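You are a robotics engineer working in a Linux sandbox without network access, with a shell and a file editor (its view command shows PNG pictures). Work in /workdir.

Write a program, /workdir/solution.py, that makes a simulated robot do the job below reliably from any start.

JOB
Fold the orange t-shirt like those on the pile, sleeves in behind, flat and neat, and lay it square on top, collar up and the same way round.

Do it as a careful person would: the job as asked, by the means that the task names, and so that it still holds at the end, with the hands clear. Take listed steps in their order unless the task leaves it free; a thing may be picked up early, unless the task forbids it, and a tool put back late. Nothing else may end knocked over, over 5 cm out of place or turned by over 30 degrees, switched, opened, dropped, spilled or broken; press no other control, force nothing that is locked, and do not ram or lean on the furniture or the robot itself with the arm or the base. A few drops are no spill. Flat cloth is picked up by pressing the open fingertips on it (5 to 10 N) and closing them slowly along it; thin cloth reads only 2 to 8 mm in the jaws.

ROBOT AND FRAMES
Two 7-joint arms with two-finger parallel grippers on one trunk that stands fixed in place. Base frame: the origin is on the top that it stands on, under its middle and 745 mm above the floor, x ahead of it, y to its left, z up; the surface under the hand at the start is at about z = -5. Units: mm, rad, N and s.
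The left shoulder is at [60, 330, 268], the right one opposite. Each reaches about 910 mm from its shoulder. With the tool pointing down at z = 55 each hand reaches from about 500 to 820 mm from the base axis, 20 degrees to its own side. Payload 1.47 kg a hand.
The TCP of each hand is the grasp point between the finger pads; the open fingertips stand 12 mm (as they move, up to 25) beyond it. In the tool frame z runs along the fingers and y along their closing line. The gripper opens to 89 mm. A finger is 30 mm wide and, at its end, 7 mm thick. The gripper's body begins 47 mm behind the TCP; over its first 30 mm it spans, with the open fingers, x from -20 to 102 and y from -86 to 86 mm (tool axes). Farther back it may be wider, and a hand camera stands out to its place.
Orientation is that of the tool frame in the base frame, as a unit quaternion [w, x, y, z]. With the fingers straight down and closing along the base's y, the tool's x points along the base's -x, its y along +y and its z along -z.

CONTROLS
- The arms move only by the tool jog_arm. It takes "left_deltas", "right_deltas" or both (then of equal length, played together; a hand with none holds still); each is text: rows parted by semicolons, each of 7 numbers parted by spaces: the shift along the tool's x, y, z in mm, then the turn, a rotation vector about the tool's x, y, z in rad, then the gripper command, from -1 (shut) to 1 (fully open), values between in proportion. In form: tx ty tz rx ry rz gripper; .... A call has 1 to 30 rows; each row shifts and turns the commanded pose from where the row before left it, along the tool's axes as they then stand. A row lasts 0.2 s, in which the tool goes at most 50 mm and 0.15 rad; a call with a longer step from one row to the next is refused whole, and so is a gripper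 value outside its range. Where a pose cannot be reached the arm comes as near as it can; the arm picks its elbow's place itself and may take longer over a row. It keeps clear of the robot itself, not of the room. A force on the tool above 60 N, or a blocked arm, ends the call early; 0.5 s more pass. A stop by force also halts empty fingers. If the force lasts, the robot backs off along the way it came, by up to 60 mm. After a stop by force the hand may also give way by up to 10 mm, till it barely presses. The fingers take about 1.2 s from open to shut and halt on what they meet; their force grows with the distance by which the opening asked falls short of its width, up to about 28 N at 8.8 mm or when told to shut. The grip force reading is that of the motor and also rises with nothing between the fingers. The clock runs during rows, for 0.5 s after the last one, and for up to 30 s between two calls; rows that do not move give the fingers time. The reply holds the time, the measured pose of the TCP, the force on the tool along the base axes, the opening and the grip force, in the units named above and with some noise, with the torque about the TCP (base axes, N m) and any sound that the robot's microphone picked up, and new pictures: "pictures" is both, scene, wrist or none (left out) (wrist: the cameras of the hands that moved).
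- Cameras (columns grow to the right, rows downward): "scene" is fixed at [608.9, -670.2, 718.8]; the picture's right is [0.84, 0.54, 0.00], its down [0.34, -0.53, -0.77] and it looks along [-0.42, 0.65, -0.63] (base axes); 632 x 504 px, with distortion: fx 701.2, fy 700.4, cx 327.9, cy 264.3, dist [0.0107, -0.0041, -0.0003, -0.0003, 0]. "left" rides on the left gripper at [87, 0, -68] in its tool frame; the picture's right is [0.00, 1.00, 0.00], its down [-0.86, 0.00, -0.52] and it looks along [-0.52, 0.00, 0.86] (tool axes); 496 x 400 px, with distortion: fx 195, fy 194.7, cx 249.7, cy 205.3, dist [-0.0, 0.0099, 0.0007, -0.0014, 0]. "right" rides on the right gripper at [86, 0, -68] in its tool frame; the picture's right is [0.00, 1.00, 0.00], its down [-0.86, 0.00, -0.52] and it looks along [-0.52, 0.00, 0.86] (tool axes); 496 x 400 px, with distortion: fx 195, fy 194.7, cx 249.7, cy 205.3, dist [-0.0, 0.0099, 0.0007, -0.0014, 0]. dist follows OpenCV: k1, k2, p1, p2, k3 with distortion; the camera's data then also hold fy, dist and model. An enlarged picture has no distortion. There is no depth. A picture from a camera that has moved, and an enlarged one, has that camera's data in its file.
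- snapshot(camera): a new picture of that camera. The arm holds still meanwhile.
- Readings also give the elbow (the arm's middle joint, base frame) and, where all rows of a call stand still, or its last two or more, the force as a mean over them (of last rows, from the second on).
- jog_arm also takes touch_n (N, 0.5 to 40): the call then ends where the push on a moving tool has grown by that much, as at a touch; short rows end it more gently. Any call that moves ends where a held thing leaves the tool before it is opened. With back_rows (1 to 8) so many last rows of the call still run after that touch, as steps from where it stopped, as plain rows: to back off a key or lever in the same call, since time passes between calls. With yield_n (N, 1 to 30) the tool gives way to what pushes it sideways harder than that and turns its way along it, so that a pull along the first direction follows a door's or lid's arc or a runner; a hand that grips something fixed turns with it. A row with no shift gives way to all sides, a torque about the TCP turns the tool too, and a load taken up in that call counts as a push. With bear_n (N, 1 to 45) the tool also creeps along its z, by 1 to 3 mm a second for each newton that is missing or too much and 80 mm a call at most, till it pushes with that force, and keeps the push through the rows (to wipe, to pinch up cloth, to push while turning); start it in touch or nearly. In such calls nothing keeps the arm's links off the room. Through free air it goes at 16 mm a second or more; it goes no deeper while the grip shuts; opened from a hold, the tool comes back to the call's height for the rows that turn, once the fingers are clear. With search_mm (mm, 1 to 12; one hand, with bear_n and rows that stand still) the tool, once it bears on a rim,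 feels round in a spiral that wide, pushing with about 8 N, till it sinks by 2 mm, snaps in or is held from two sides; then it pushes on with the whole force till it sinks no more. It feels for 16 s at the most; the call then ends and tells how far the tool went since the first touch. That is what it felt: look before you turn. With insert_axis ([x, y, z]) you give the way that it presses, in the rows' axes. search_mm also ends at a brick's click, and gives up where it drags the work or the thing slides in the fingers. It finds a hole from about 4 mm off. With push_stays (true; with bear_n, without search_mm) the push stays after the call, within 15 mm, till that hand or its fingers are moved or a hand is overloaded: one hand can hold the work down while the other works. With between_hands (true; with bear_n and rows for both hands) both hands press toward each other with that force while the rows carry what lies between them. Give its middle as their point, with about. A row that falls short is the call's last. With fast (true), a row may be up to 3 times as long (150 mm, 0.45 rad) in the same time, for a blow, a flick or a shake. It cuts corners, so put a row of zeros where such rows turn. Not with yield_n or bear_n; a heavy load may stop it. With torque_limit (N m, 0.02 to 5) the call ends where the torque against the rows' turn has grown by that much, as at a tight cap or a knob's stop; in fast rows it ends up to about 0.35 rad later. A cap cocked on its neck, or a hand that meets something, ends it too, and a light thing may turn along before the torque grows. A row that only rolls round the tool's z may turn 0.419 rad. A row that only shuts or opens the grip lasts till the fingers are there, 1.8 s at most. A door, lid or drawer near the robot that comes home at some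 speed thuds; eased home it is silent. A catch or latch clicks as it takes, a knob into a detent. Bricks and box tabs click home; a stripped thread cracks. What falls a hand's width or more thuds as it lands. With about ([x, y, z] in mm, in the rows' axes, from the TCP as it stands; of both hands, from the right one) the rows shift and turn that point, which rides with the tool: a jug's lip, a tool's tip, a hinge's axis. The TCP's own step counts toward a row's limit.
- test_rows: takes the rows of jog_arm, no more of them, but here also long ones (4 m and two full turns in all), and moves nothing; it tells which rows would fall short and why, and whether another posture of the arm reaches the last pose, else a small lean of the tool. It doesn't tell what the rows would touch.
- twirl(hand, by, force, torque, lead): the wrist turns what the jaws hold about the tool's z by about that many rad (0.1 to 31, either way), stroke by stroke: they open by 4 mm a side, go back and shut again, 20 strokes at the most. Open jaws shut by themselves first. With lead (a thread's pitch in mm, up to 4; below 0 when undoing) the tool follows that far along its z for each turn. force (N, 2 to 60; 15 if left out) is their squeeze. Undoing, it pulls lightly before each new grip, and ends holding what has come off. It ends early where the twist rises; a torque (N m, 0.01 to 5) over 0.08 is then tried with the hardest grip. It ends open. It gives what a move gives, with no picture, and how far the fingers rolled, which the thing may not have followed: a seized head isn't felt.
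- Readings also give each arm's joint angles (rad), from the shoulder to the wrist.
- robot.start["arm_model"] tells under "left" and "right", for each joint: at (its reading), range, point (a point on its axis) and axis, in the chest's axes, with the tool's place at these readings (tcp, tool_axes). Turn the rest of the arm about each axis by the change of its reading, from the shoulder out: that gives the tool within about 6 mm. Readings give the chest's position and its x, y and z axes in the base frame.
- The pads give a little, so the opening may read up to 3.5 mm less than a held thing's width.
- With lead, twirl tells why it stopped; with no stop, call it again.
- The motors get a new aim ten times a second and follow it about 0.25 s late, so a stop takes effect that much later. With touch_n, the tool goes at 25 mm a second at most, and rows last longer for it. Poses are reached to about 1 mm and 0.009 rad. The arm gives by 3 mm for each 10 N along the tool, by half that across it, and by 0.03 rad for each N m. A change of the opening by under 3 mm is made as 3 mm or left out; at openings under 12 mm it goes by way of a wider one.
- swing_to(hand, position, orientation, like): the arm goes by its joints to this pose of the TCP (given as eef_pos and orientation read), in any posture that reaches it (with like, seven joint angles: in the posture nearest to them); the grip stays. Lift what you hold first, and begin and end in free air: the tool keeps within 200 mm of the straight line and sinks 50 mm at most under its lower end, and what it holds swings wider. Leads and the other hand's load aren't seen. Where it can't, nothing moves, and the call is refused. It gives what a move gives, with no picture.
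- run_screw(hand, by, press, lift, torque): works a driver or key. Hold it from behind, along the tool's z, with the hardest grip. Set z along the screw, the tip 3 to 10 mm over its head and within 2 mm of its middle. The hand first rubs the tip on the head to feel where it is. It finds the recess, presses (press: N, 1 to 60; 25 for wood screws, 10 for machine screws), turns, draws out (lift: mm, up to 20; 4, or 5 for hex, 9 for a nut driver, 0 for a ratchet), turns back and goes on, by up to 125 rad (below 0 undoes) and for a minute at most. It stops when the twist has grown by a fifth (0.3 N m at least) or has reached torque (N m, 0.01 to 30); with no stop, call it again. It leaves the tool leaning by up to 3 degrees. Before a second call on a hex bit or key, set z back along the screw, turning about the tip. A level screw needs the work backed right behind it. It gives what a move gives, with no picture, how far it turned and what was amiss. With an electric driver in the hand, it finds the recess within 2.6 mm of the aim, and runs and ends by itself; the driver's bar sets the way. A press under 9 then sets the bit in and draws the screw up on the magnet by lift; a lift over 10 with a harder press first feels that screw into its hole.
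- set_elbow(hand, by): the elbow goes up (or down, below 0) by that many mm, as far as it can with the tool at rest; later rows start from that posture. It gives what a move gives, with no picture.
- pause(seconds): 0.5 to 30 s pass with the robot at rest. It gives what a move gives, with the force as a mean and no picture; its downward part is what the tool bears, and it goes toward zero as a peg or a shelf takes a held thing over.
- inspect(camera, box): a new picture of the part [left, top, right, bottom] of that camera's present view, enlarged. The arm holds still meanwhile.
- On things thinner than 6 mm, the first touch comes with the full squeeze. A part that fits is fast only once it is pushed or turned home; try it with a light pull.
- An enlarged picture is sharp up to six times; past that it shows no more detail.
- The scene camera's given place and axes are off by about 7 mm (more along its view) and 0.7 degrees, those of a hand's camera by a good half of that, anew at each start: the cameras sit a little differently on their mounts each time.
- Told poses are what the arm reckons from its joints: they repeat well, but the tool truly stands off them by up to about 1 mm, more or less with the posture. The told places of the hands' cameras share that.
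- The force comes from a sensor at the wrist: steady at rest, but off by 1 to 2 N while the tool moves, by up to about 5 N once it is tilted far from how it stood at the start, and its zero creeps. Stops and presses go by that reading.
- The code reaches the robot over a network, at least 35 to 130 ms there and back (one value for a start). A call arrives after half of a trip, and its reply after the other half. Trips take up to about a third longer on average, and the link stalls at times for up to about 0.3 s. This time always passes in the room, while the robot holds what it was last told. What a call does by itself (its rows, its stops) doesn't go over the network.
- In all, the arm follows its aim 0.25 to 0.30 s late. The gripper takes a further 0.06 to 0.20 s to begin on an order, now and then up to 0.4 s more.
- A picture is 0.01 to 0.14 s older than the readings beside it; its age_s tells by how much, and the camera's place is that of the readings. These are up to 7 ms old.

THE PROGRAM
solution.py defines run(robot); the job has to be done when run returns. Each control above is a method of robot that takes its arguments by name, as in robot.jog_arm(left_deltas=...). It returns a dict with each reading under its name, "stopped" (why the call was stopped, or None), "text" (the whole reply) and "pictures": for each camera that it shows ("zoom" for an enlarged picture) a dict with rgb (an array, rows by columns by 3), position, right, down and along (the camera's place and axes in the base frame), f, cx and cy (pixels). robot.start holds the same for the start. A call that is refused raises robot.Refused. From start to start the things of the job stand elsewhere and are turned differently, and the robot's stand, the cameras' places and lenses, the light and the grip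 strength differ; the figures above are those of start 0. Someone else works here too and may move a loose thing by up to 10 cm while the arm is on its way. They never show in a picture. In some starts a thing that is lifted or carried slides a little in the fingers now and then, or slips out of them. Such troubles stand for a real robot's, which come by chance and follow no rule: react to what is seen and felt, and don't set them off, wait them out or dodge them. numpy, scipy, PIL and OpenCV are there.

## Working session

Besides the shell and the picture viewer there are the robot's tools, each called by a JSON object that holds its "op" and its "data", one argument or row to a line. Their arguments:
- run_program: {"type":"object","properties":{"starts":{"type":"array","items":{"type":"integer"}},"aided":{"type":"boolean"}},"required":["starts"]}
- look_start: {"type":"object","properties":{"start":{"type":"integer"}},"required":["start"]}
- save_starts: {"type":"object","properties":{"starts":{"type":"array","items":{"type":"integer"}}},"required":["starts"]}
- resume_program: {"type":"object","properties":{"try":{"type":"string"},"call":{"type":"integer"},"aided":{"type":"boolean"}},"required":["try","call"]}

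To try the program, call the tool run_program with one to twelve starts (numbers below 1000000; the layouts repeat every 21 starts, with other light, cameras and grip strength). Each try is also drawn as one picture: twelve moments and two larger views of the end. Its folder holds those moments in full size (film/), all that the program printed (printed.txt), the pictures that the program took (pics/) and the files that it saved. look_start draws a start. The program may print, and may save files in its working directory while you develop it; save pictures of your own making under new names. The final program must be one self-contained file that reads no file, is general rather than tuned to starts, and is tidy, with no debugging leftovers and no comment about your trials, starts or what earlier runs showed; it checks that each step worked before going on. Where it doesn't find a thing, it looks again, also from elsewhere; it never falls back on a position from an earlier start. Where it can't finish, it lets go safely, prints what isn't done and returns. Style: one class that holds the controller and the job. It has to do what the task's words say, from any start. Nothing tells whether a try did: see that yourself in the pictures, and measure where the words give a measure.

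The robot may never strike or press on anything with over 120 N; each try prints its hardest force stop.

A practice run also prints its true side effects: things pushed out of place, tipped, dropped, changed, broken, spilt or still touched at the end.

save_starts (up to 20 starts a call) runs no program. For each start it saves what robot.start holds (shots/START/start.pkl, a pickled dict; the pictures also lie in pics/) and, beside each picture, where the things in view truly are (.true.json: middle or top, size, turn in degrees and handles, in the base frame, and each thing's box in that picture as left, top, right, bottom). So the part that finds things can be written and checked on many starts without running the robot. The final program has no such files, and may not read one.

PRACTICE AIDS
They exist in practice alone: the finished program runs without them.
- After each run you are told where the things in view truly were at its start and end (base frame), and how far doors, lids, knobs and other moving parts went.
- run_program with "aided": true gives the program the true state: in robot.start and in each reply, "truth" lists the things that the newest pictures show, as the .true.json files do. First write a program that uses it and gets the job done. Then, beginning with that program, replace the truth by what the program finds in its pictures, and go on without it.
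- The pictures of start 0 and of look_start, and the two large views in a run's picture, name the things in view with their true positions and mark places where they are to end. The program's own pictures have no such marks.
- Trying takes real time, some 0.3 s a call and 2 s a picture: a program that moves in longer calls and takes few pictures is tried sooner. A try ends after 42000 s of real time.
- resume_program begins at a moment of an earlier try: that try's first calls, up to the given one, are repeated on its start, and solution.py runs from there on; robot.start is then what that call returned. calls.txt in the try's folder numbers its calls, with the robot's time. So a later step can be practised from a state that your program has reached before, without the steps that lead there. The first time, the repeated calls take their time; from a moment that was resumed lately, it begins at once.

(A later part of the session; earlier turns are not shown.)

```bash
cd /workdir && cat src/d_see.py; cat src/z_dev.py; cat dev/exp.py; cat dev/build.sh
```

```text
    # ---------------------------------------------------------------- seeing

    def tint(self, shots, places, height):
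        """How much warmer and greener than the table the shots, as (hand, picture), show places on average."""
        points = at_height(places, self.table_z + height)
        seen = np.array([tints(picture, camera_of(picture, self.mount[hand]), points) - self.white[hand]
                         for hand, picture in shots])
        return np.nansum(seen, 0) / np.maximum(np.isfinite(seen).sum(0), 1)

    def warmth(self, shots, centre, half, height):
        """A map from above: its cells' places, and how warm in colour the things on the table are there."""
        places = centre + mesh(*[np.linspace(-half, half, 500)] * 2)
        return places, self.tint(shots, places, height)[..., 0] * (self.on_table(places) > 5)

    def on_table(self, places):
        return np.min(self.edges[:, 2] - places @ self.edges[:, :2].T, axis=-1, initial=1e3)

    def to_pile(self, places):
        if self.pile is None:
            return np.full(places.shape[:-1], np.inf)
        return outside_box(to_frame(self.pile, places), self.pile_half + 8)

    def to_stands(self, places):
        return np.min([norm(places) - 58, *(outside_box(places - at[:2], 45) - 20 for at in self.shoulder)], axis=0)

    def to_things(self, places):
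        return np.minimum(self.to_stands(places), self.to_pile(places))

    def survey(self):
        """Turns both hands high over the table to see all of it, and the walls. Returns the shots."""
        shots = []
        if self.reading is self.robot.start:
            shots += enumerate(self.lens)
        else:
            inward = self.random.uniform(0.1, 0.4)
            self.approach({hand: way(at[:2] + (300, -inward * at[1]), 450, -2.4, opening=89)[None]
                           for hand, at in enumerate(self.shoulder)})
        starts = list(self.state)
        for share in (0.8, 0.4, 0, -0.4):
            self.move({hand: [way(start, 450, share * np.copysign(np.pi, start[3]), opening=89)] * 2
                       for hand, start in enumerate(starts)}, pictures="wrist")
            shots += [(hand, self.reading["pictures"][NAMES[hand]]) for hand in HANDS]
        return shots

    def find_pile(self, shots):
        """Finds the pile's rough place. Returns its outline."""
        places, warmth = self.warmth(shots, np.array([200, 0]), 900, self.pile_height)
        outline = outline_of(places, warmth < -0.33)
        if outline is None:
            raise RuntimeError("no pile of folded shirts is in sight")
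        self.pile, self.pile_half = fit_box(outline, 0)
        return outline

    def read_room(self, shots):
        """Finds the cameras' colour casts, the pile's rough place, the table's edges and the walls."""
        ahead = at_height(mesh(np.arange(150, 450, 10.0), np.arange(-300, 300, 10.0)), self.table_z)
        for hand in HANDS:
            seen = [tints(picture, camera_of(picture), ahead) for taker, picture in shots if taker == hand]
            self.white[hand] = np.nanmedian(seen, axis=(0, 1, 2))
        pile = self.find_pile(shots)
        self.find_table(shots, np.vstack([pile + 15 * unit(pile - self.pile[:2])]
                                         + [shoulder[:2] + box((30, 30)) for shoulder in self.shoulder]))
        walls = []
        for side, edge in enumerate(self.edges):
            span = np.linspace(-self.edges[side - 1, 2], self.edges[side - 3, 2], 40)
            beyond = turned(mesh(edge[2] + np.arange(40, 140, 10), span), heading(edge))
            tint = self.tint(shots, beyond, 0)
            if np.mean(tint[..., 1] - tint[..., 0] / 2 > 0.07) > max(0.15, 3 * np.mean(tint[..., 0] > 0.2)):
                walls.append(edge + [0, 0, 15])
        self.walls = np.reshape(walls, (-1, 3))

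    def find_table(self, shots, inner):
        """Fits the table's edges, and with them how each camera sits on its mount, to the edges in the shots."""
        edges = [edges_of(picture) for _, picture in shots]

        def landed(mounts, which=0):
            return np.vstack([land(camera_of(picture, mounts[hand]), rays[which], self.table_z)
                              for (hand, picture), rays in zip(shots, edges)])

        def misses(guess):
            points = landed(guess[5:].reshape(2, 6))
            return (dot(points, toward(guess[0] + sides * QUARTER)) - guess[1 + sides]) / far

        told = np.zeros((2, 6))
        normals = heading(landed(told, 1) - landed(told)) - QUARTER
        eyes = np.repeat([picture["position"] for _, picture in shots], [len(rays[0]) for rays in edges], axis=0)
        far = np.maximum(norm(at_height(landed(told), self.table_z) - eyes) / 500, 1) ** 1.5
        guess = np.r_[rectangle_around(landed(told), normals, inner), told.ravel()]
        sides = np.round((normals - guess[0]) / QUARTER).astype(int) % 4
        kept = (np.abs(misses(guess)) < 18) & (np.abs(wrap(normals - guess[0], 0, QUARTER)) < 0.12)
        doubt = np.r_[0.1, [30] * 4, [3] * 12]
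        fit = least_squares(lambda trial: np.r_[0.6 * np.arcsinh(misses(trial)[kept] / 2), (trial - guess) / doubt],
                            guess, max_nfev=12).x
        self.edges = np.c_[toward(fit[0] + QUARTER * np.arange(4)), fit[1:5]]
        self.mount = fit[5:].reshape(2, 6)

    def viewpoint(self, places):
        """The hand and the waypoint from which its camera sees some places best from above."""
        centre = (places.min(0) + places.max(0)) / 2
        shifts = np.arange(-240, 241, 60)
        grid = mesh(shifts, shifts, (330, 400, 470), np.arange(-4, 5) * np.pi / 6, (0, 0.15, 0.3)).reshape(-1, 5)
        ways = opened(np.c_[grid[:, :4], grid[:, 4:] * toward(grid[:, 3]), np.zeros((len(grid), 2))], 89)
        axes = tool_axes(ways)
        ways[:, :2] += centre - (axes @ CAMERA)[:, :2]
        rays = (at_height(places, 0.0) - (ways[:, :3] + axes @ CAMERA)[:, None]) @ axes @ CAMERA_AXES.T
        sight = np.minimum(in_view(pixels_of(self.lens[0], rays)).min(1), 10) - 0.06 * norm(grid[:, :2])
        ways, sight = ways[np.argsort(-sight)[:900]], -np.sort(-sight)[:900]
        found = []
        for hand in HANDS:
            merit = (sight - cramp(self.sweep(hand, ways[None])[1][0] - 15) - 400 * norm(self.lean(hand, ways) - ways)
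                     - 1.5 * np.abs(ways[:, 3] - self.state[hand][3]) + 0.01 * ways[:, 2]
                     - 0.01 * norm(ways[:, :2] - self.shoulder[hand, :2]))
            found.append((merit.max(), hand, ways[merit.argmax()]))
        return max(found)[1:]

    def look(self, places, height=4.0, margin=50.0):
        """Takes an enlarged picture of some places from above and returns it as a map of warmth."""
        centre = (places.min(0) + places.max(0)) / 2
        places = places[np.argmax(places @ toward(np.arange(16) * np.pi / 8).T, axis=0)]
        hand, waypoint = self.viewpoint(places)
        self.approach({hand: waypoint[None]})
        position, axes = self.read_pose(hand)
        around = at_height(places + margin * unit(places - centre), self.table_z)
        pixels = pixels_of(self.lens[hand], ((around - position) @ axes - CAMERA - TIP * UP) @ CAMERA_AXES.T)
        part = np.clip([pixels.min(0), pixels.max(0)], 0, (495, 325)).astype(int).ravel().tolist()
        picture = self.robot.inspect(camera=NAMES[hand], box=part)["pictures"]["zoom"]
        return self.warmth([(hand, picture)], centre, np.abs(around[:, :2] - centre).max() + 30, height)



import pickle, os, sys, time, glob, traceback, json
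class Tap:
    """counts and logs calls"""
    def __init__(s, robot):
        s.r = robot; s.start = robot.start; s.Refused = robot.Refused; s.n = 0; s.last = robot.start; s.t0 = time.time()
        s.out = open("log.txt", "w")
    def log(s, m): print(f"#{s.n} [{time.time()-s.t0:.0f}s t={s.last.get('t')}] {m}", file=s.out, flush=True)
    def __getattr__(s, name):
        def call(**kw):
            who = "<".join(f.name for f in traceback.extract_stack()[-2:-9:-1] if f.name not in ("command", "logged", "attempt"))[:40]
            s.n += 1
            try: r = getattr(s.r, name)(**kw)
            except s.Refused as e: s.log(f"REFUSED {name} {e}"); raise
            s.last = r
            if "left_joint angles" in r:
                f = lambda v: " ".join(f"{x:.0f}" for x in v)
                sh = [x[x.find("("):] for x in r["text"].split("\n") if "out of reach" in x]
                s.log(f"  {who} {'STOP '+r['stopped'] if r['stopped'] else ''} " + " | ".join(f"{f(r[h+'_eef_pos'])} o={r[h+'_opening']} F={f(r[h+'_contact_force'])} q={' '.join(f'{x:.1f}' for x in r[h+'_joint angles'])}" for h in NAMES) + (f" SHORT {sh}" if sh else ""))
            return r
        return call
def tstr(r):
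    for t in r.get("truth", []):
        if t["name"].startswith("orange"):
            return f"own={np.array(t['own_corners']).astype(int).tolist()} neck={np.array(t['neck']).astype(int).tolist()} open={t['lies_open']} top={t['top_z']}"
class Dev(ShirtFolder):
    k = 0
    def look(s, places, height=4.0, *a, **kw):
        out = super().look(places, height, *a, **kw); r = s.robot.last
        name = next(f.name for f in traceback.extract_stack()[-2::-1] if f.name not in ("see_shirt", "look"))
        s.k += 1; hand = min(HANDS, key=lambda h: norm(s.read_pose(h)[0] - r["pictures"]["zoom"]["position"]))
        pickle.dump(dict(pic=r["pictures"]["zoom"], truth=r.get("truth"), hand=hand, places=places, height=height, n=s.robot.n, t=r.get("t"),
                         state={k: v for k, v in s.__dict__.items() if k not in ("robot", "lens")}), open(f"{s.k:02d}_{name}.pkl", "wb"))
        s.robot.log(f"LOOK {s.k:02d}_{name} z={s.table_z:.1f} {tstr(r)}")
        return out
    def reach_for(s, plan):
        s.robot.log(f"HOLD room={plan[1]:.0f} cost={plan[0]:.0f} " + " ".join(f"{h}:{np.round(v[0,:2]).tolist()} yaw={v[0,3]:.1f} tilt={norm(v[0,4:6]):.2f},{norm(v[-1,4:6]):.2f} j3={v[0,7]:.1f}" for h, v in plan[2].items()))
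        return super().reach_for(plan)
    def site(s, *a):
        t0 = time.time(); out = super().site(*a); s.lastsite = out[1]
        s.robot.log(f"SITE {sys._getframe(1).f_code.co_name} cost={out[0]:.0f} {out[1].round(2)} {time.time()-t0:.0f}s"); return out
    def slide_pile(s, goal):
        s.robot.log(f"SLIDE {s.pile.round(2)} to {goal.round(2)}")
        try: super().slide_pile(goal)
        finally: s.robot.log(f"SLID {(s.pile - goal).round(2)}")
    def packet(s):
        p, h = fit_box(s.shirt, s.frame[2] + np.pi); q, o, ps = to_frame(p, s.shirt), to_frame(s.pile, s.shirt), s.pile_shape
        s.robot.log(f"PACKET {to_frame(s.pile, p[:2]).round()} {wrap(p[2] - s.pile[2]):.2f} over {(np.ptp(q, axis=0) - np.ptp(ps, axis=0)).round()} jut {outside_box(q, h).max():.0f} lack {-depth_in(q, ps).min():.0f} edges {np.r_[o.max(0) - ps.max(0), o.min(0) - ps.min(0)].round()}")
        return super().packet()
    def swing(s, hand, w):
        t = s.robot.last.get("t"); ok = super().swing(hand, w); d = np.abs(s.read(hand, "joint angles") - s.posture(hand, w)).max()
        if ok and d > 0.1: s.robot.log(f"POSTURE off by {d:.2f} wanted {s.posture(hand, w).round(1)}")
        return ok
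    def command(s, control, **kw):
        try: super().command(control, **kw)
        finally:
            B = [s.body(h, s.read(h, "joint angles"), s.state[h][6]) for h in HANDS]; r = [B[0][1], B[1][1], room_between(B[0][0], B[1][0])]
            if min(r) < 0: s.robot.log(f"TIGHT {np.round(r)}")
    def lies_as(s, folds):
        L = {}
        def prof(frame, event, arg):
            if event == "return" and frame.f_code.co_name == "lies_as": L.update(frame.f_locals)
        sys.setprofile(prof)
        try: ok = super().lies_as(folds)
        finally: sys.setprofile(None)
        s.robot.log(f"LIES {folds} {ok} miss={L['missing']:.0f} sur={L['surplus']:.0f} up={s.face_up} {L['frame'].round(2)}")
        return ok
    def attempt(s, step, *a):
        def logged(*a):
            try: step(*a)
            except RuntimeError as e: s.robot.log(f"TROUBLE {step.__name__}: {e}"); raise
        logged.__name__ = step.__name__
        if time.time() - s.robot.t0 > LIMIT: raise TimeoutError("dev limit")
        return super().attempt(logged, *a)
LIMIT = 4200
def run(robot):
    tap = Tap(robot); n = int(os.getcwd().split("start")[-1])
    try:
        if robot.start["t"] == 0: s = Exp(tap); s.vary(n); s.do_job()
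        else:
            d = pickle.load(open(glob.glob(f"/workdir/runs/{RESUME[n]}*.pkl")[0], "rb"))
            s = Exp.__new__(Exp); s.__dict__.update(d["state"]); s.robot = tap; tap.n = d["n"]
            s.lens = [pickle.load(open("/workdir/shots/0/start.pkl", "rb"))["pictures"][h] for h in NAMES]
            s.resumed(n)
    except Exception as e:
        tap.log("FAILED " + traceback.format_exc()); print("failed:", repr(e)[:150])
RESUME = {}; ROUNDS = 3; LIMIT = 6500
class Exp(Dev):
    force = None
    def vary(s, n):
        s.force = {5: "table", 18: "table", 19: "table", 0: "table", 7: "table", 12: "table", 9: "pile", 13: "pile", 17: "pile"}.get(n % 21) if n > 1000 else None
    def packet(s):
        p = super().packet()
        if s.force == "table" or (s.force == "pile" and s.on_pile(p[:2])):
            s.force = None; raise RuntimeError("forced")
        return p
    def best_carry(self, packet, outline):
        plan = super().best_carry(packet, outline)
        for hand, track in plan[2].items():
            pitch = self.lean(hand, track[-5])[4:6] @ toward(self.pile[2])
            track[-8:-5, :2] -= np.outer((150, 150, 50), min(pitch, 0) * toward(self.pile[2]))
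        return plan
#!/bin/bash
cd /workdir; cat src/[a-y]_*.py src/z_dev.py dev/exp.py > solution.py; python3 -m py_compile solution.py; rm -rf __pycache__
```

```bash
cd /workdir && sed -n 1,300p src/e_job.py
```

```text
    def see_shirt(self, places, height=4.0):
        """Looks where the shirt should be, and on until all of it shows. Returns the last map."""
        for _ in range(4):
            cells, warmth = self.look(places, height)
            outline = outline_of(cells, warmth > 0.45)
            if outline is None:
                outline = self.find_shirt(self.survey())
            elif depth_in(cv2.convexHull(places.astype(np.float32)), outline[::5]).min() > -35:
                break
            places = outline + 20 * unit(outline - centroid(outline))
        else:
            raise RuntimeError("the orange shirt does not come into full view")
        inside = depth_in(outline[::4], cells[::4, ::4].reshape(-1, 2)) > 6
        self.shirt = outline
        self.face_up = np.mean(warmth[::4, ::4].ravel()[inside] < 0.2) * area(outline) > 300
        return cells, warmth

    def find_shirt(self, shots):
        places, warmth = self.warmth(shots, np.array([200, 0]), 900, 10)
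        outline = outline_of(places, warmth > 0.4)
        if outline is None:
            raise RuntimeError("no orange shirt is in sight")
        return outline

    def see_pile(self):
        """Measures the pile's top shirt. Its frame heads toward the collar: the curved end, away from the emblem."""
        for _ in range(4):
            places, warmth = self.look(to_base(self.pile, box(self.pile_half + 25)), self.pile_height - 10)
            outline = outline_of(places, warmth < -0.3)
            if outline is None:
                self.find_pile(self.survey())
                continue
            pile, half = fit_box(outline, 0)
            shifted = norm(pile[:2] - self.pile[:2])
            pile, half = fit_box(outline, pile[2] + QUARTER * np.argmax(half))
            points, cells = to_frame(pile, outline), to_frame(pile, places)
            ends = points[np.abs(points[:, 1]) < 0.7 * half[1], 0]
            emblem = cells[(outside_box(cells, half) < -20) & (warmth > -0.15), 0]
            collar_ahead = np.ptp(ends[ends > 0]) - np.ptp(ends[ends < 0]) > np.mean([0, *emblem])
            self.pile, self.pile_half = pile + (0, 0, 0 if collar_ahead else np.pi), half + 3
            self.pile_shape = to_frame(self.pile, outline)
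            if shifted < 30:
                return
        raise RuntimeError("the pile does not come into full view")

    # ---------------------------------------------------------------- planning

    def site_costs(self, frames, footprint, pairs, wanted):
        """What frames cost by their heading, by how a footprint lies in them, and roughly by the hands' reach."""
        middle, frames = centroid(footprint), frames[:, None]
        cost = (5 * np.abs(wrap(frames[..., 2] - wanted)) + 0.02 * norm(to_base(frames, middle) - (380, 0)))[:, 0]
        for share, weight in ((1, 0.08), (0.8, 0.4), (0.5, 1.2)):
            ring = to_base(frames, along_outline(middle + share * (footprint - middle), 45))
            cost += (weight * cramp(self.on_table(ring) / 2 + 12) + 0.3 * cramp(self.to_things(ring))).sum(1)
        for pair in pairs:
            spots = to_base(frames, pair)
            reaches = norm(spots - self.shoulder[:, None, None, :2])
            left, right = cramp(np.minimum((reaches - 170) / 2, (820 - reaches) / 4))
            to_walls = np.min(self.walls[:, 2] - spots @ self.walls[:, :2].T, axis=2, initial=1e3)
            cost += np.minimum(left + right[:, ::-1], right + left[:, ::-1])[:, 0] / 2
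            cost += cramp(np.minimum(to_walls - 60, norm(spots) - 85)).sum(1) / 2
        return cost

    def site(self, footprint, pairs, tests, wanted, known=()):
        """The cost and the frame of the place where a footprint lies freely and the arms have room for their jobs.

        The footprint and the pairs of places that the hands must reach together are given in that frame, which
        should head as wanted. Each test tells what one of the jobs costs in each of several frames.
        """
        frames = mesh(np.arange(0, 700, 30.0), np.arange(-540, 541, 30.0), np.arange(32) * np.pi / 16).reshape(-1, 3)
        found = [(np.inf, None)]
        for count, spacing in ((30, 90), (90, 60), (40, 25), (40, 18), (30, 12), (30, 8), (30, 5)):
            if spacing < 50:
                leaders = np.repeat([frame for _, frame in found[:spacing // 3]], 30, axis=0)
                frames = leaders + self.random.normal(0, spacing, leaders.shape) * (1.3, 1.3, 0.006)
            rough, spots = self.site_costs(frames, footprint, pairs, wanted), to_base(frames[:, None], np.vstack(pairs))
            batch, known, best = list(known), (), found[0][0]
            rough[rough > best - 5] = np.inf
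            if spacing < 50:
                rough += self.random.uniform(0, 60, len(rough))
            while len(batch) < count and np.isfinite(rough).any():
                batch.append(frames[rough.argmin()])
                rough[norm(spots - spots[rough.argmin()]).max(1) < spacing] = np.inf
            frames, batch = frames[rough < 400], np.reshape(batch, (-1, 3))
            cost = self.site_costs(batch, footprint, pairs, wanted)
            for test in tests:
                if len(batch):
                    cost += test(batch)
                    cost, batch = cost[cost < best + 120], batch[cost < best + 120]
            found = sorted([*found, *zip(cost, batch)], key=lambda option: option[0])
        return found[0]

    def crease(self):
        """How far from the shirt's middle its sides are folded in; it spreads a little once it is doubled."""
        return self.pile_half[1] - 8

    def shape(self, folds):
        """The outline that the shirt should have after so many folds, in the frame of its hem."""
        if folds == 3:
            return along_outline(box((LENGTH / 4, self.pile_half[1])) + (LENGTH / 4 - 20, 0), 4)
        outline = along_outline(SHIRT, 4)
        for side in SIDES[:folds]:
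            outline = along_outline(outline[side * outline[:, 1] < self.crease() + 2], 4)
        return outline

    def next_fold(self, folds, outline, frame):
        """The job that makes the next fold in a shirt that has some outline in the frame of its hem."""
        if folds == 2:
            return placed(frame, fold_down(outline))
        places = to_base(frame, outline)
        places -= np.maximum(places @ self.edges[:, :2].T - self.edges[:, 2] + 14, 0) @ self.edges[:, :2]
        return placed(frame, fold_side(to_frame(frame, places), SIDES[folds] * self.crease()))

    def trial(self, job, leeway):
        """The test for a site that plans a job, which is given as a function of the frame."""
        return lambda frames: [plan[0] for plan in self.assign([self.footed(job(frame)) for frame in frames], leeway)]

    def folding_site(self, arrival, departure, known=()):
        """The cost and the frame of the best place to fold the shirt.

        Arrival gives the job that lays it in a frame, and departure is the test for what follows the folding.
        """
        def margins(frames):
            room = self.on_table(to_base(frames[:, None], SHIRT[[0, -1, 3, -4, 5, -6]]))
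            past_hem = self.to_things(to_base(frames[:, None], PAST_HEM))
            return 3 * cramp(room + (15, 15, 55, 55, 30, 30)).sum(1) + 2 * cramp(past_hem + 15).sum(1)

        folds = [self.trial(partial(self.next_fold, count, self.shape(count)), 0.8) for count in range(3)]
        pairs = [CORNERS, CORNERS + (LENGTH + 50, 0), np.array([HEM, SLEEVE]), np.array([HEM, SLEEVE]) * (1, -1)]
        tests = [margins, self.trial(arrival, 1.0), *folds, departure]
        return self.site(SHIRT * (1.05, 1), pairs, tests, self.pile[2] + np.pi, known)

    def staging_site(self, footprint, pair, arrival, onward, known=()):
        """The cost and the frame of the best place to lay the shirt face up, to be turned over onto the onward site."""
        tests = [arrival, self.trial(lambda frame: hang_by_hem(frame, to_base(frame, CORNERS), onward, True), 0.7)]
        return self.site(footprint, [CORNERS, pair], tests, onward[2] + np.pi, known)

    def floor(self, frame):
        """The height on which the folded shirt lies in a frame."""
        return (self.pile_height + 2) * self.on_pile(frame[:2])

    def with_pile(self, frame):
        """A copy of the controller, to plan as if the pile stood in some frame."""
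        planner = copy.copy(self)
        planner.pile = frame
        return planner

    def plan_push(self, start, goal):
        beyond = goal + np.r_[25 * unit(goal[:2] - start[:2]), 0]
        return self.with_pile(beyond).assign([push(self.pile_half, start, goal)], 1.0, 0.02)[0]

    def landing_cost(self, frame):
        job = placed(frame, set_down(sides_of(self.pile_shape), self.pile_height))
        return min(self.with_pile(frame).assign([job], leeway, 0.05)[0][0] + cost for leeway, cost in LEEWAYS)

    def berths(self):
        """The pile's frame and those to which it can be slid, and what it costs to lay the shirt on it in each."""
        frames, costs = [self.pile], [0]
        for side, skew, length in itertools.product(range(4), (0, -0.2, 0.2), range(50, 251, 50)):
            goal = np.r_[to_base(self.pile, length * toward(side * QUARTER + skew)), self.pile[2]]
            swept = to_base(np.linspace(self.pile, goal, 6)[1:, None], self.pile_shape[::10]).reshape(-1, 2)
            room = np.min([self.to_stands(swept), self.on_table(swept) + 10, -depth_in(self.shirt, swept) - 15])
            if room < 8:
                continue
            there, back = self.plan_push(self.pile, goal), self.plan_push(goal, self.pile)
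            if min(there[1], back[1]) > 3:
                frames.append(goal)
                costs.append(35 + 0.2 * length + 50 * abs(skew) + 1.5 * (there[0] + back[0]) + 2 * cramp(room))
        return np.array(frames), np.add(costs, [3 * self.landing_cost(frame) for frame in frames])

    def departure(self, frames):
        """What it costs to get the shirt onto the pile from each of some frames in which it is folded."""
        packets = np.c_[to_base(frames, centroid(self.shape(3))), frames[:, 2] + np.pi]
        return np.minimum([plan[0] for plan in self.carries(packets, along_outline(box(self.pile_half), 10))], 120)

    def carries(self, packets, outline, bias=0.0, leeway=2):
        """For each of some frames, the plan to carry a folded shirt of some outline from there onto the pile.

        The shirt goes round the arms' stands, and turns by the angle that is nearest to a bias.
        """
        edges, top, jobs = sides_of(outline), self.floor(self.pile), []
        for packet in packets:
            goal = np.r_[self.pile[:2], wrap(self.pile[2], packet[2] + bias)]
            jobs.append(carry(placed(packet, pick_up(edges, self.floor(packet), top + 96)),
                              placed(goal, set_down(edges, top))))
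            aloft = jobs[-1][len(SCOOP) + 1:][:4]
            off = aloft[..., :2].mean(1, keepdims=True) - self.shoulder[:, :2]
            beyond = np.sqrt(np.maximum(330 ** 2 - off[..., 1] ** 2, 120 ** 2)) - off[..., 0]
            aloft[..., 0] += beyond.max(1, initial=0, keepdims=True)
        return self.assign(jobs, np.clip(np.arange(len(jobs[0])) * 0.6 - 2.4, 0.3, leeway), 0.05)

    def best_carry(self, packet, outline):
        plans = [(cost + extra, room, tracks) for (leeway, extra), bias in itertools.product(LEEWAYS, (1, -1))
                 for cost, room, tracks in self.carries([packet], outline, bias, leeway)]
        return min(plans, key=lambda plan: plan[0])

    def best_drag(self, packet, outline):
        """The best drag to where both hands get at the folded shirt: its cost with the carry's, its plan and goal."""
        jobs, goals, costs = [], [], []
        for angle, length, turn in itertools.product((np.pi, QUARTER, -QUARTER), (60, 120, 180, 240), (0, -0.3, 0.3)):
            edge = edge_of(outline, angle)
            shift = length * toward(angle + turn / 2) + turned(edge[:2], turn) - edge[:2]
            goals.append(np.r_[to_base(packet, shift), packet[2] + turn])
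            jobs.append(drag(edge, packet, goals[-1]))
            swept = to_base(np.linspace(packet, goals[-1], 4)[1:, None], outline[::10])
            room = min(self.to_things(swept).min() + 15, self.on_table(swept).min() + 25)
            costs.append(3 * cramp(room) + 0.05 * length + 25 * (angle != np.pi) + 6000 * abs(turn) / length)
        plans = self.assign(jobs, 0.3)
        costs = np.add(costs, [plan[0] for plan in plans])
        likely = np.argsort(costs + [plan[0] / 2 for plan in self.carries(goals, outline)])[:5]
        cost, best = min((costs[option] + self.best_carry(goals[option], outline)[0], option) for option in likely)
        return cost, plans[best], goals[best]

    # ---------------------------------------------------------------- handling cloth

    def on_pile(self, place):
        return self.to_pile(place) < -10

    def footed(self, job):
        """A job that begins with a pinch, the pinch raised where the cloth lies on the pile."""
        job[:3, :, 2] += self.pile_height * self.on_pile(job[0, :, :2])
        return job

    def reach_for(self, plan):
        """Brings the hands over the places where a plan begins. Returns their tracks."""
        _, room, tracks = plan
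        if room < -8:
            raise RuntimeError("the arms have no room for the next step")
        self.approach(tracks)
        self.under_way = tracks
        return tracks

    def take_hold(self, job, leeway):
        """Pinches the cloth where a job begins. Returns the rest of each hand's track."""
        tracks = self.reach_for(self.assign([self.footed(job)], leeway)[0])
        empty = list(tracks)
        for wider in (0, 12, 26):
            spots = {hand: tracks[hand][1] + way((0, 0), 0, 0, opening=wider) for hand in empty}
            self.move({hand: [raised(spot, spot[2] + 25), spot] for hand, spot in spots.items()}, step=30)
            self.move({hand: shutting(spot, tracks[hand][2, :2]) for hand, spot in spots.items()}, bear_n=7)
            empty = [hand for hand in tracks if not self.holds(hand)]
            if not empty:
                return {hand: track[2:] for hand, track in tracks.items()}
            self.move({hand: [opened(self.state[hand], 26)] for hand in empty})
        raise RuntimeError("the fingers did not catch the cloth")

    def holds(self, hand):
        return 1.4 < self.read(hand, "opening") < 18

    def let_go(self):
        """Lays what the hands hold back by the way that they came, opens them and lifts them clear."""
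        def try_move(tracks):
            try:
                self.move(tracks)
            except RuntimeError as trouble:
                print(f"While letting go: {trouble}.")

        if any(self.holds(hand) for hand in self.under_way):
            ways = {hand: subdivide(track[2:], 4) for hand, track in self.under_way.items()}
            nearest = np.argmin(sum(norm(ways[hand][:, :3] - self.state[hand][:3]) for hand in ways))
            try_move({hand: opened(ways[hand][max(nearest - 1, 0)::-1], self.state[hand][6]) for hand in ways})
        self.under_way = {}
        try_move({hand: [opened(state, max(state[6], 40))] for hand, state in enumerate(self.state)})
        try_move({hand: [raised(state, HOVER + self.pile_height)] for hand, state in enumerate(self.state)})

    def attempt(self, step, *arguments):
        """Runs a step, and lets go safely if it fails. Tells whether it went through."""
        try:
            step(*arguments)
            return True
        except RuntimeError as trouble:
            print(f"Trouble in {step.__name__}: {trouble}.")
            self.let_go()
            return False

    # ---------------------------------------------------------------- the job

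    def get_ready(self):
        """Finds the table, the pile and the shirt, and feels the heights of the first two."""
        shots = self.survey()
        self.read_room(shots)
        self.shirt = self.find_shirt(shots)
        places = mesh(np.arange(200, 600, 25.0), np.arange(-400, 401, 25.0)).reshape(-1, 2)
        free = np.min([self.on_table(places), self.to_things(places), -depth_in(self.shirt, places)], axis=0)
        level = self.touch(places[np.argmax(np.minimum(free, 130) - 0.1 * norm(places - (400, 0)))], 60, -25)
        self.table_z += level
        self.state = [self.read_state(hand) for hand in HANDS]
        self.read_room(shots)
        self.pile_height = self.touch(self.pile[:2], 90, 10)
        self.see_pile()
        self.way_back = [self.pile]

    def slide_pile(self, goal):
        """Pushes the pile to a frame, unless it stands there. Each push goes nearly square to one of its sides."""
        for _ in range(5):
            start, load, stacked = self.pile, to_frame(self.pile, self.shirt), self.on_pile(centroid(self.shirt))
            shift = to_frame(start, goal[:2])
            length = np.abs(shift).max()
            if length < 20:
                return
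```

```bash
cd /workdir && sed -n 300,560p src/e_job.py; cat dev/ed.py; ls dev; ls runs | tail -15
```

```text
                return
            end = np.r_[to_base(start, np.where(np.abs(shift) < length, np.clip(shift, -length / 4, length / 4), shift)),
                        start[2] + np.clip(wrap(goal[2] - start[2]), -length / 500, length / 500)]
            (hand, track), = self.reach_for(self.plan_push(start, end)).items()
            self.move({hand: self.kept_clear(hand, track[1:])}, step=20)
            self.pile = end
            if stacked:
                self.see_shirt(to_base(end, load), self.floor(end) + 10)
                guess = end + np.r_[centroid(self.shirt) - to_base(end, centroid(load)), 0]
                self.pile = fit_points(load, self.shirt, guess)
            else:
                self.see_pile()
        raise RuntimeError("the pile does not slide to where it should stand")

    def slide_aside(self, berth):
        """Slides the pile to another frame, and notes from where, to slide it back in the end."""
        if norm(berth - self.pile) > 1:
            self.way_back.append(self.pile)
            self.slide_pile(berth)

    def make_room(self):
        """Slides the pile along if it leaves too little room for folding, or if a hand can't reach it."""
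        def crowding(frames):
            room = outside_box(to_frame(berths[:, None, None], to_base(frames[:, None], needed)), self.pile_half)
            return costs[:, None] + cramp(room - 20).sum(2)

        needed = np.vstack([along_outline(SHIRT, 45), SHIRT * (0.5, 0.3) + (100, 0), PAST_HEM])
        berths, costs = self.berths()
        bare_table = self.with_pile(self.pile + (1e4, 0, 0))
        _, site = bare_table.folding_site(lay_by_hem, lambda frames: crowding(frames).min(0))
        self.slide_aside(berths[crowding(site[None]).argmin()])

    def lies_as(self, folds):
        """Whether the shirt, as last seen, has the outline of one with so many folds. If so, its frame is kept."""
        shape = self.shape(folds)
        body = shape[np.abs(shape[:, 1]) < HEM[1] + 3]
        guess = self.frame + np.r_[centroid(self.shirt) - to_base(self.frame, centroid(shape)), 0]
        frame = fit_points(body[self.on_table(to_base(guess, body)) > 15], self.shirt, guess)
        body = to_base(frame, body)
        missing = -depth_in(self.shirt, body[self.on_table(body) > 5]).min()
        surplus = -depth_in(shape, to_frame(frame, self.shirt[::2])).min()
        if missing > 32 or surplus > (28, 65, 65, 30)[folds]:
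            return False
        self.frame = frame
        return True

    def ready_to_fold(self):
        """Whether the flat shirt lies on its face, where the arms have room for all the folds."""
        plans = (self.assign([self.next_fold(folds, self.shape(folds), self.frame)], 0.8)[0] for folds in range(3))
        return not self.face_up and all(room > -5 for _, room, _ in plans)

    def best_tip(self):
        """The place and the inward heading of the shirt's most jutting tip that a hand gets at."""
        middle, tips = centroid(self.shirt), corners_of(self.shirt)
        inward = heading(middle - tips)
        spots = tips + np.where(self.to_pile(tips) < 15, 45, 12)[:, None] * toward(inward)
        plans = self.assign([self.footed(np.array(pinch(*grip, 28))[:, None]) for grip in zip(spots, inward)], 2.5)
        best = np.argmax(norm(tips - middle) - [cramp(plan[1] + 15) for plan in plans])
        return spots[best], inward[best]

    def trail_out(self, site):
        """Draws the heap out by a tip. Returns its two ends, the one that was held first."""
        (spot, inward), ends = self.best_tip(), np.array([(440, 0), (10, 0)])
        tests = [self.trial(lambda frame: hang_by_ends(to_base(frame, ends), SHORT_DRAW, site), 2.0),
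                 self.trial(partial(trail, spot, inward), 2.5)]
        footprint = np.array([(-20, 0), (40, 100), (300, 70), (480, 0), (300, -70), (40, -100)])
        _, lane = self.site(footprint, [ends], tests, site[2] + QUARTER)
        self.move(self.take_hold(trail(spot, inward, lane), 2.5))
        self.see_shirt(to_base(lane, box((250, 140)) + (230, 0)))
        held = outermost(self.shirt, toward(lane[2]))
        return [held, self.shirt[np.argmax(norm(self.shirt - held))]]

    def hang(self, job, leeway, shakes):
        """Lifts the shirt as a job says, shakes it so many times where it hangs highest, and lays it down."""
        tracks = self.take_hold(job, leeway)
        self.move({hand: track[:-7] for hand, track in tracks.items()})
        if shakes:
            self.move({hand: [track[-8] - way((0, 0), 70, 0), track[-8]] * shakes for hand, track in tracks.items()},
                      step=130, turn=0.38, fast=True)
        self.move({hand: track[-7:] for hand, track in tracks.items()})

    def hanging_site(self, draw, onward, spots=None, known=()):
        """The best place to lay the shirt after it has hung by two spots; if none are given, they lie near it."""
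        tips = np.array([(draw + 10, 225), (draw + 10, -225)])
        arrival = self.trial(lambda at: hang_by_ends(to_base(at, tips) if spots is None else spots, draw, at), 2.2)
        if known and arrival(known)[0] < 20:
            return known[0]
        return self.staging_site(box((draw / 2, 190)) + (draw / 2, 0), tips, arrival, onward, known)[1]

    def free_hem(self, onward, ends=None):
        """Hangs the shirt by two ends, if need be those of the heap, and then by others, till the hem falls free."""
        known = []
        if ends is None:
            known = [self.hanging_site(SHORT_DRAW, onward)]
            ends = self.trail_out(known[0])
        for exchanged in (1, 0, 1, 0, 1):
            draw, shakes = (SHORT_DRAW, 0) if known else (LONG_DRAW, 3)
            spots = np.array([end + 10 * unit(self.shirt[norm(self.shirt - end) < 40].mean(0) - end) for end in ends])
            site, known = self.hanging_site(draw, onward, spots, known), []
            self.hang(hang_by_ends(spots, draw, site), 2.5, shakes)
            self.see_shirt(to_base(site, [(-10, 200), (draw + 50, 260), (draw + 50, -260), (-10, -200)]))
            if hem := find_hem(self.shirt):
                # Laid down by its sleeves, the shirt has its collar flopped over the emblem.
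                self.face_up |= np.cos(hem[0][2] - site[2]) > 0.8
                return
            ends = [outermost(self.shirt, toward(site[2] + 1.1 * side)) for side in SIDES]
            ends[exchanged] = outermost(self.shirt, -toward(site[2]))
        raise RuntimeError("the hem does not come free")

    def sound_ends(self):
        """Two ends of a shirt that lies out with a part doubled over: both sleeves, or those of its better side."""
        sleeves = np.array([outermost(self.shirt, toward(self.frame[2] + 1.2 * side)) for side in SIDES])
        better = np.argmax(norm(sleeves - centroid(self.shirt)))
        if self.random.random() < 0.5:
            sleeves[1 - better] = outermost(self.shirt, toward(self.frame[2] + 2.4 * SIDES[better]))
        return sleeves

    def turn_over(self, hem, onward, onward_cost, leeway):
        """Lifts the shirt by its hem, shakes the sleeves down and lays it out: face down if it can, else face up."""
        cost, flip = np.inf, True
        if self.face_up:
            cost, site = self.folding_site(partial(hang_by_hem, *hem, flip=True), self.departure, [onward])
        if cost > onward_cost + 50:
            arrival = self.trial(partial(hang_by_hem, *hem, flip=not self.face_up), leeway)
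            detour, stage = self.staging_site(SHIRT, CORNERS + (LENGTH + 50, 0), arrival, onward)
            if cost > onward_cost + detour + 20:
                site, flip = stage, not self.face_up
        self.hang(hang_by_hem(*hem, site, flip), leeway, 3)
        self.frame = site
        self.see_shirt(to_base(site, SHIRT))

    def spread(self):
        """Brings the shirt to lie flat on its face. Where hanging it by the hem doesn't help, it takes other ends."""
        cost, onward = self.folding_site(lay_by_hem, self.departure)
        self.see_shirt(self.shirt, 8)
        failures = doubled = 0
        for _ in range(14):
            hem = failures < 2 and doubled < 2 and find_hem(self.shirt)
            if hem and self.attempt(self.turn_over, hem, onward, cost, 1 + 1.5 * failures):
                failures, doubled = 0, 0 if self.lies_as(0) else doubled + 1 + (area(self.shirt) < 0.85 * area(SHIRT))
                if not doubled and self.ready_to_fold():
                    return
            elif not hem and self.attempt(self.free_hem, onward, self.sound_ends() if doubled else None):
                failures = doubled = 0
            else:
                failures, doubled = failures + 1 if hem else 0, 0
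                self.see_shirt(self.shirt, 8)
        raise RuntimeError("the shirt does not come to lie flat on its face")

    def fold_once(self, job):
        self.move(self.take_hold(job, 0.8), step=35)

    def fold(self):
        """Folds both sides in, tucks in what sticks out, and then folds the collar half over the hem half."""
        folds = tucks = 0
        for _ in range(10):
            outline, side = to_frame(self.frame, self.shirt), SIDES[folds - 1]
            tip = outline[np.argmax(np.abs(outline[:, 1]))] if folds == 2 else outermost(outline, (0, side))
            if tucks < 2 * folds and abs(tip[1]) > self.crease() + 14:
                job, goal, tucks = placed(self.frame, tuck(tip, np.sign(tip[1]) * self.crease())), folds, tucks + 1
            else:
                job, goal = self.next_fold(folds, outline, self.frame), folds + 1
            goal = goal if self.attempt(self.fold_once, job) else folds
            self.see_shirt(to_base(self.frame, self.shape(goal)), (4, 8, 8, 14)[goal])
            if self.lies_as(folds + 1):
                folds += 1
            elif not self.lies_as(folds):
                break
            if folds == 3:
                return
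        raise RuntimeError("a fold did not come out neatly")

    def packet(self):
        """The frame of the folded shirt, heading toward its collar.

        It must be square and of the pile's size, with some slack until it is pulled taut and patted on the pile.
        """
        packet, half = fit_box(self.shirt, self.frame[2] + np.pi)
        outline = to_frame(packet, self.shirt)
        oversize = np.ptp(outline, axis=0) - np.ptp(self.pile_shape, axis=0) - 4
        jut, lack = outside_box(outline, half).max(), -depth_in(outline, self.pile_shape).min()
        slack = 0 if self.on_pile(packet[:2]) else 4
        if not self.face_up or max(np.abs(oversize).max() - 21, jut - 15, lack - 24) > slack:
            raise RuntimeError("the folded shirt is out of shape")
        self.frame[2] = packet[2] - np.pi
        return packet

    def shift(self, plan):
        """Scoops the folded shirt up, moves it as planned, and leaves once the fingers have opened."""
        tracks = {hand: self.kept_clear(hand, track, 0.41) for hand, track in self.reach_for(plan).items()}
        self.move({hand: [*subdivide(track[1:4], 4), track[4]] for hand, track in tracks.items()})
        if not all(map(self.holds, tracks)):
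            raise RuntimeError("the fingers did not catch the folded shirt")
        self.move({hand: track[5:-3] for hand, track in tracks.items()}, step=32)
        self.command(self.robot.pause, seconds=0.5)
        self.move({hand: track[-3:] for hand, track in tracks.items()}, step=25)

    def pat(self):
        """Pats the folded shirt flat on the pile."""
        (hand, track), = self.reach_for(self.assign([placed(self.pile, pats(self.pile_height))], 1.0)[0]).items()
        self.move({hand: self.kept_clear(hand, track)}, step=20)

    def see_packet(self, frame):
        """Looks at the folded shirt, which should lie in a frame, and at what shows of the pile under it."""
        cells, warmth = self.see_shirt(to_base(frame, box(self.pile_half + 10)), self.floor(frame) + 10)
        rim = outline_of(cells, (warmth > 0.45) | (warmth < -0.3))
        bare = to_frame(self.pile, rim[depth_in(self.shirt, rim) < -8])
        if self.floor(centroid(self.shirt)) != self.floor(frame):
            self.see_shirt(self.shirt, self.floor(centroid(self.shirt)) + 10)
        elif self.floor(frame) and len(bare) > 30:
            back = fit_points(bare, self.pile_shape, np.zeros(3))
            self.pile = np.r_[to_base(self.pile, to_frame(back, np.zeros(2))), self.pile[2] - back[2]]

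    def stack(self):
        """Lays the folded shirt on the pile and pats it flat, and lays it anew while it doesn't lie square."""
        packet = self.packet()
        self.see_pile()
        if self.landing_cost(self.pile) > 35:
            berths, costs = self.berths()
            self.attempt(self.slide_aside, berths[costs.argmin()])
        for patience in range(6):
            outline = to_frame(packet, self.shirt)
            plan, goal = self.best_carry(packet, outline), self.pile
            if (plan[1] < 0 or plan[0] > 50 * (1 + patience)) and not self.on_pile(packet[:2]):
                cost, detour, stop = self.best_drag(packet, outline)
                if cost < plan[0] or plan[1] < -8:
                    plan, goal = detour, stop
            if self.attempt(self.shift, plan):
                packet, self.frame[2] = goal, goal[2] + np.pi
            self.see_packet(packet)
            if self.on_pile(centroid(self.shirt)) and self.attempt(self.pat):
                self.see_packet(self.pile)
            packet, outline = self.packet(), to_frame(self.pile, self.shirt)
            off = np.abs([extreme(outline, 0) - extreme(self.pile_shape, 0) for extreme in (np.min, np.max)]).max()
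            if off < 22 and abs(wrap(packet[2] - self.pile[2])) < 0.15:
                return
        raise RuntimeError("the folded shirt does not come to lie square on the pile")

    def fold_and_stack(self):
        self.spread()
        self.fold()
        self.stack()

    def do_job(self):
        if not any(self.attempt(self.get_ready) for _ in range(3)):
            print("Not done: the shirt and the pile could not both be found, so nothing is folded.")
            return
        self.attempt(self.make_room)
        stacked = any(self.attempt(self.fold_and_stack) for _ in range(ROUNDS))
        for frame in reversed(self.way_back):
            any(self.attempt(self.slide_pile, frame) for _ in range(2))
        if norm(self.pile[:2] - self.way_back[0][:2]) > 45:
            print("Not done: the pile is not back in its place.")
        if stacked:
            print("The orange shirt lies folded on the pile.")
        else:
            print("Not done: the orange shirt does not lie neatly folded on the pile.")
def sub(f,a,b):
    f='/workdir/'+f;s=open(f).read();assert a in s,a;open(f,'w').write(s.replace(a,b))
def span(f,a,b,new):
    f='/workdir/'+f;s=open(f).read();i=s.index(a);j=s.index(b,i+1) if b else len(s);open(f,'w').write(s[:i]+new+s[j:])
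__pycache__
balls.py
base.py
berth.py
build.sh
cache.bin
cache.py
coll.py
core.py
dr.sh
dry.py
ed.py
exp.py
exp024.py
exp040.py
exp052.py
exp054.py
exp055.py
exp060.py
exp066.py
exp076.py
fd.py
fin.py
fitballs.py
land.py
lib.py
m.png
m2.png
meas.py
mock.py
mont.py
nullfit.py
own.py
pics.py
pile.py
pileseq.py
pk.py
pl.sh
plan.py
probe.py
pv.py
res.py
rows.py
seq.py
seq2.py
show.py
slv.py
strip.py
surv.py
two.py
two2.py
two3.py
view.py
why.py
077_start250
078_start21000
078_start21002
078_start21005
078_start21006
078_start21007
078_start21009
078_start21012
078_start21013
078_start21017
078_start21018
078_start21019
078_start21023
piles.pkl
rooms.pkl
```

```bash
cd /workdir && grep -n -B14 -A14 -m1 "fell short" runs/078_start21012/log.txt | cut -c1-290; cat runs/078_start21012/printed.txt | head -40
```

```text
245-#194 [6571s t=None] LOOK 18_trail_out z=-3.4 own=[[204, -173, 19], [416, -227, 0], [298, -188, -2], [51, -146, -2]] neck=[230, -164, 2] open=0.37 top=42.0
246-#194 [6586s t=None] SITE staging_site cost=124 [275.09  14.13   4.47] 13s
247-#194 [6587s t=None] HOLD room=-0 cost=27 0:[439.0, -290.0] yaw=-0.4 tilt=0.10,0.10 j3=-0.0 1:[61.0, -139.0] yaw=-0.4 tilt=0.00,0.00 j3=0.4
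248-#195 [6598s t=806.9]   move<settle<approach<reach_for<reach_for  429 174 527 o=27.7 F=0 0 0 q=0.3 -0.0 0.1 1.2 0.0 2.0 -0.8 | 261 -247 490 o=27.7 F=0 0 -0 q=0.0 -0.7 -0.0 1.9 0.3 1.9 -1.4
249-#196 [6603s t=811.7]   swing<swing<swing_in_turn<approach<reach  429 174 527 o=27.7 F=0 0 0 q=0.3 -0.0 0.1 1.2 0.0 2.0 -0.8 | 61 -139 121 o=27.7 F=0 0 0 q=1.2 -1.0 0.4 3.1 0.4 1.1 1.6
250-#197 [6605s t=814.0]   swing<swing<swing_in_turn<approach<reach  439 -287 121 o=27.7 F=0 0 0 q=1.0 1.0 -0.0 0.9 0.1 1.1 0.6 | 61 -139 121 o=27.7 F=0 0 0 q=1.2 -1.0 0.4 3.1 0.4 1.1 1.6
251-#198 [6613s t=815.4]   move<take_hold<hang<free_hem  440 -288 26 o=27.7 F=3 1 14 q=1.0 1.1 -0.0 0.9 0.1 1.0 0.6 | 61 -134 26 o=27.7 F=1 0 6 q=1.1 -0.4 0.7 3.0 0.4 0.6 1.7
252-#199 [6840s t=828.0]   move<take_hold<hang<free_hem  440 -288 24 o=4.9 F=-0 1 7 q=1.0 1.1 -0.0 0.9 0.1 1.0 0.6 | 60 -135 24 o=2.7 F=0 -0 4 q=1.1 -0.4 0.7 3.1 0.4 0.6 1.7
253-#200 [6913s t=832.0]   move<hang<free_hem  464 -42 417 o=4.6 F=-0 0 0 q=0.7 0.4 -0.1 1.0 0.1 1.8 0.5 | 84 52 419 o=2.7 F=0 0 0 q=0.9 -0.3 0.4 1.8 0.1 1.7 1.6
254-#201 [6988s t=837.2]   move<hang<free_hem STOP stopped in row 19 (right hand): the arm was blocked (arm near the robot's body); the commanded pose is now the measured one 391 -330 46 o=39.5 F=1 0 3 q=1.1 1.1 0.0 0.9 0.1 1.0 0.8 | 5 -229 40 o=39.5 F=0 0 0 q=1.5 -0.5 0.7 3.1 0.4 1.0 2.1
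255-#201 [6988s t=837.2] TROUBLE free_hem: stopped in row 19 (right hand): the arm was blocked (arm near the robot's body); the commanded pose is now the measured one
256-#202 [6997s t=838.0]   move<try_move<let_go  390 -328 40 o=39.5 F=0 0 0 q=1.1 1.1 0.0 0.9 0.1 1.0 0.8 | 6 -229 40 o=39.5 F=0 0 0 q=1.5 -0.5 0.7 3.1 0.4 1.0 2.1
257-#203 [7005s t=838.8]   move<try_move<let_go  389 -327 78 o=39.5 F=0 0 -1 q=1.1 1.0 0.0 0.9 0.1 1.1 0.8 | 6 -229 41 o=39.5 F=0 0 0 q=1.5 -0.5 0.7 3.1 0.4 1.0 2.0 SHORT ["(row 1: the arm would meet the robot's body; short by 39.0 mm and 0.0 rad)"]
258-#204 [7005s t=839.7]   move<settle<approach<look<look  390 -326 100 o=39.5 F=-0 1 -1 q=1.1 1.0 0.0 0.9 0.1 1.1 0.8 | 6 -229 41 o=39.5 F=0 0 0 q=1.5 -0.5 0.7 3.1 0.4 1.0 2.0 SHORT ["(row 1: the arm would meet the robot's body; short by 39.0 mm and 0.0 rad)"]
259:#204 [7005s t=839.7] TROUBLE fold_and_stack: a move fell short
260-#205 [7006s t=840.5]   move<try_move<let_go  390 -327 102 o=39.5 F=0 0 -0 q=1.1 1.0 0.0 0.9 0.1 1.1 0.8 | 6 -229 41 o=39.5 F=0 0 0 q=1.5 -0.5 0.7 3.1 0.4 1.0 2.0
261-#206 [7010s t=842.1]   move<try_move<let_go  390 -328 122 o=39.5 F=0 0 -0 q=1.1 1.0 0.0 0.9 0.1 1.1 0.8 | 6 -229 53 o=39.5 F=0 0 0 q=1.6 -0.6 0.7 3.1 0.4 1.1 2.0 SHORT ["(row 1: the arm would meet the robot's body; short by 27.0 mm and 0.0 rad)"]
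262-#206 [7010s t=842.1] FAILED Traceback (most recent call last):
263-  File "solution.py", line 1623, in run
264-    if robot.start["t"] == 0: s = Exp(tap); s.vary(n); s.do_job()
265-                                                       ~~~~~~~~^^
266-  File "solution.py", line 1535, in do_job
267-    stacked = any(self.attempt(self.fold_and_stack) for _ in range(ROUNDS))
268-  File "solution.py", line 1535, in <genexpr>
269-    stacked = any(self.attempt(self.fold_and_stack) for _ in range(ROUNDS))
270-                  ~~~~~~~~~~~~^^^^^^^^^^^^^^^^^^^^^
271-  File "solution.py", line 1617, in attempt
272-    if time.time() - s.robot.t0 > LIMIT: raise TimeoutError("dev limit")
273-                                         ^^^^^^^^^^^^^^^^^^^^^^^^^^^^^^^
Trouble in fold_and_stack: forced.
Trouble in turn_over: stopped in row 4 (left hand): the held thing left the tool; the commanded pose is now the measured one.
Trouble in turn_over: the fingers did not catch the cloth.
Trouble in free_hem: stopped in row 19 (right hand): the arm was blocked (arm near the robot's body); the commanded pose is now the measured one.
While letting go: a move fell short.
Trouble in fold_and_stack: a move fell short.
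While letting go: a move fell short.
failed: TimeoutError('dev limit')
```

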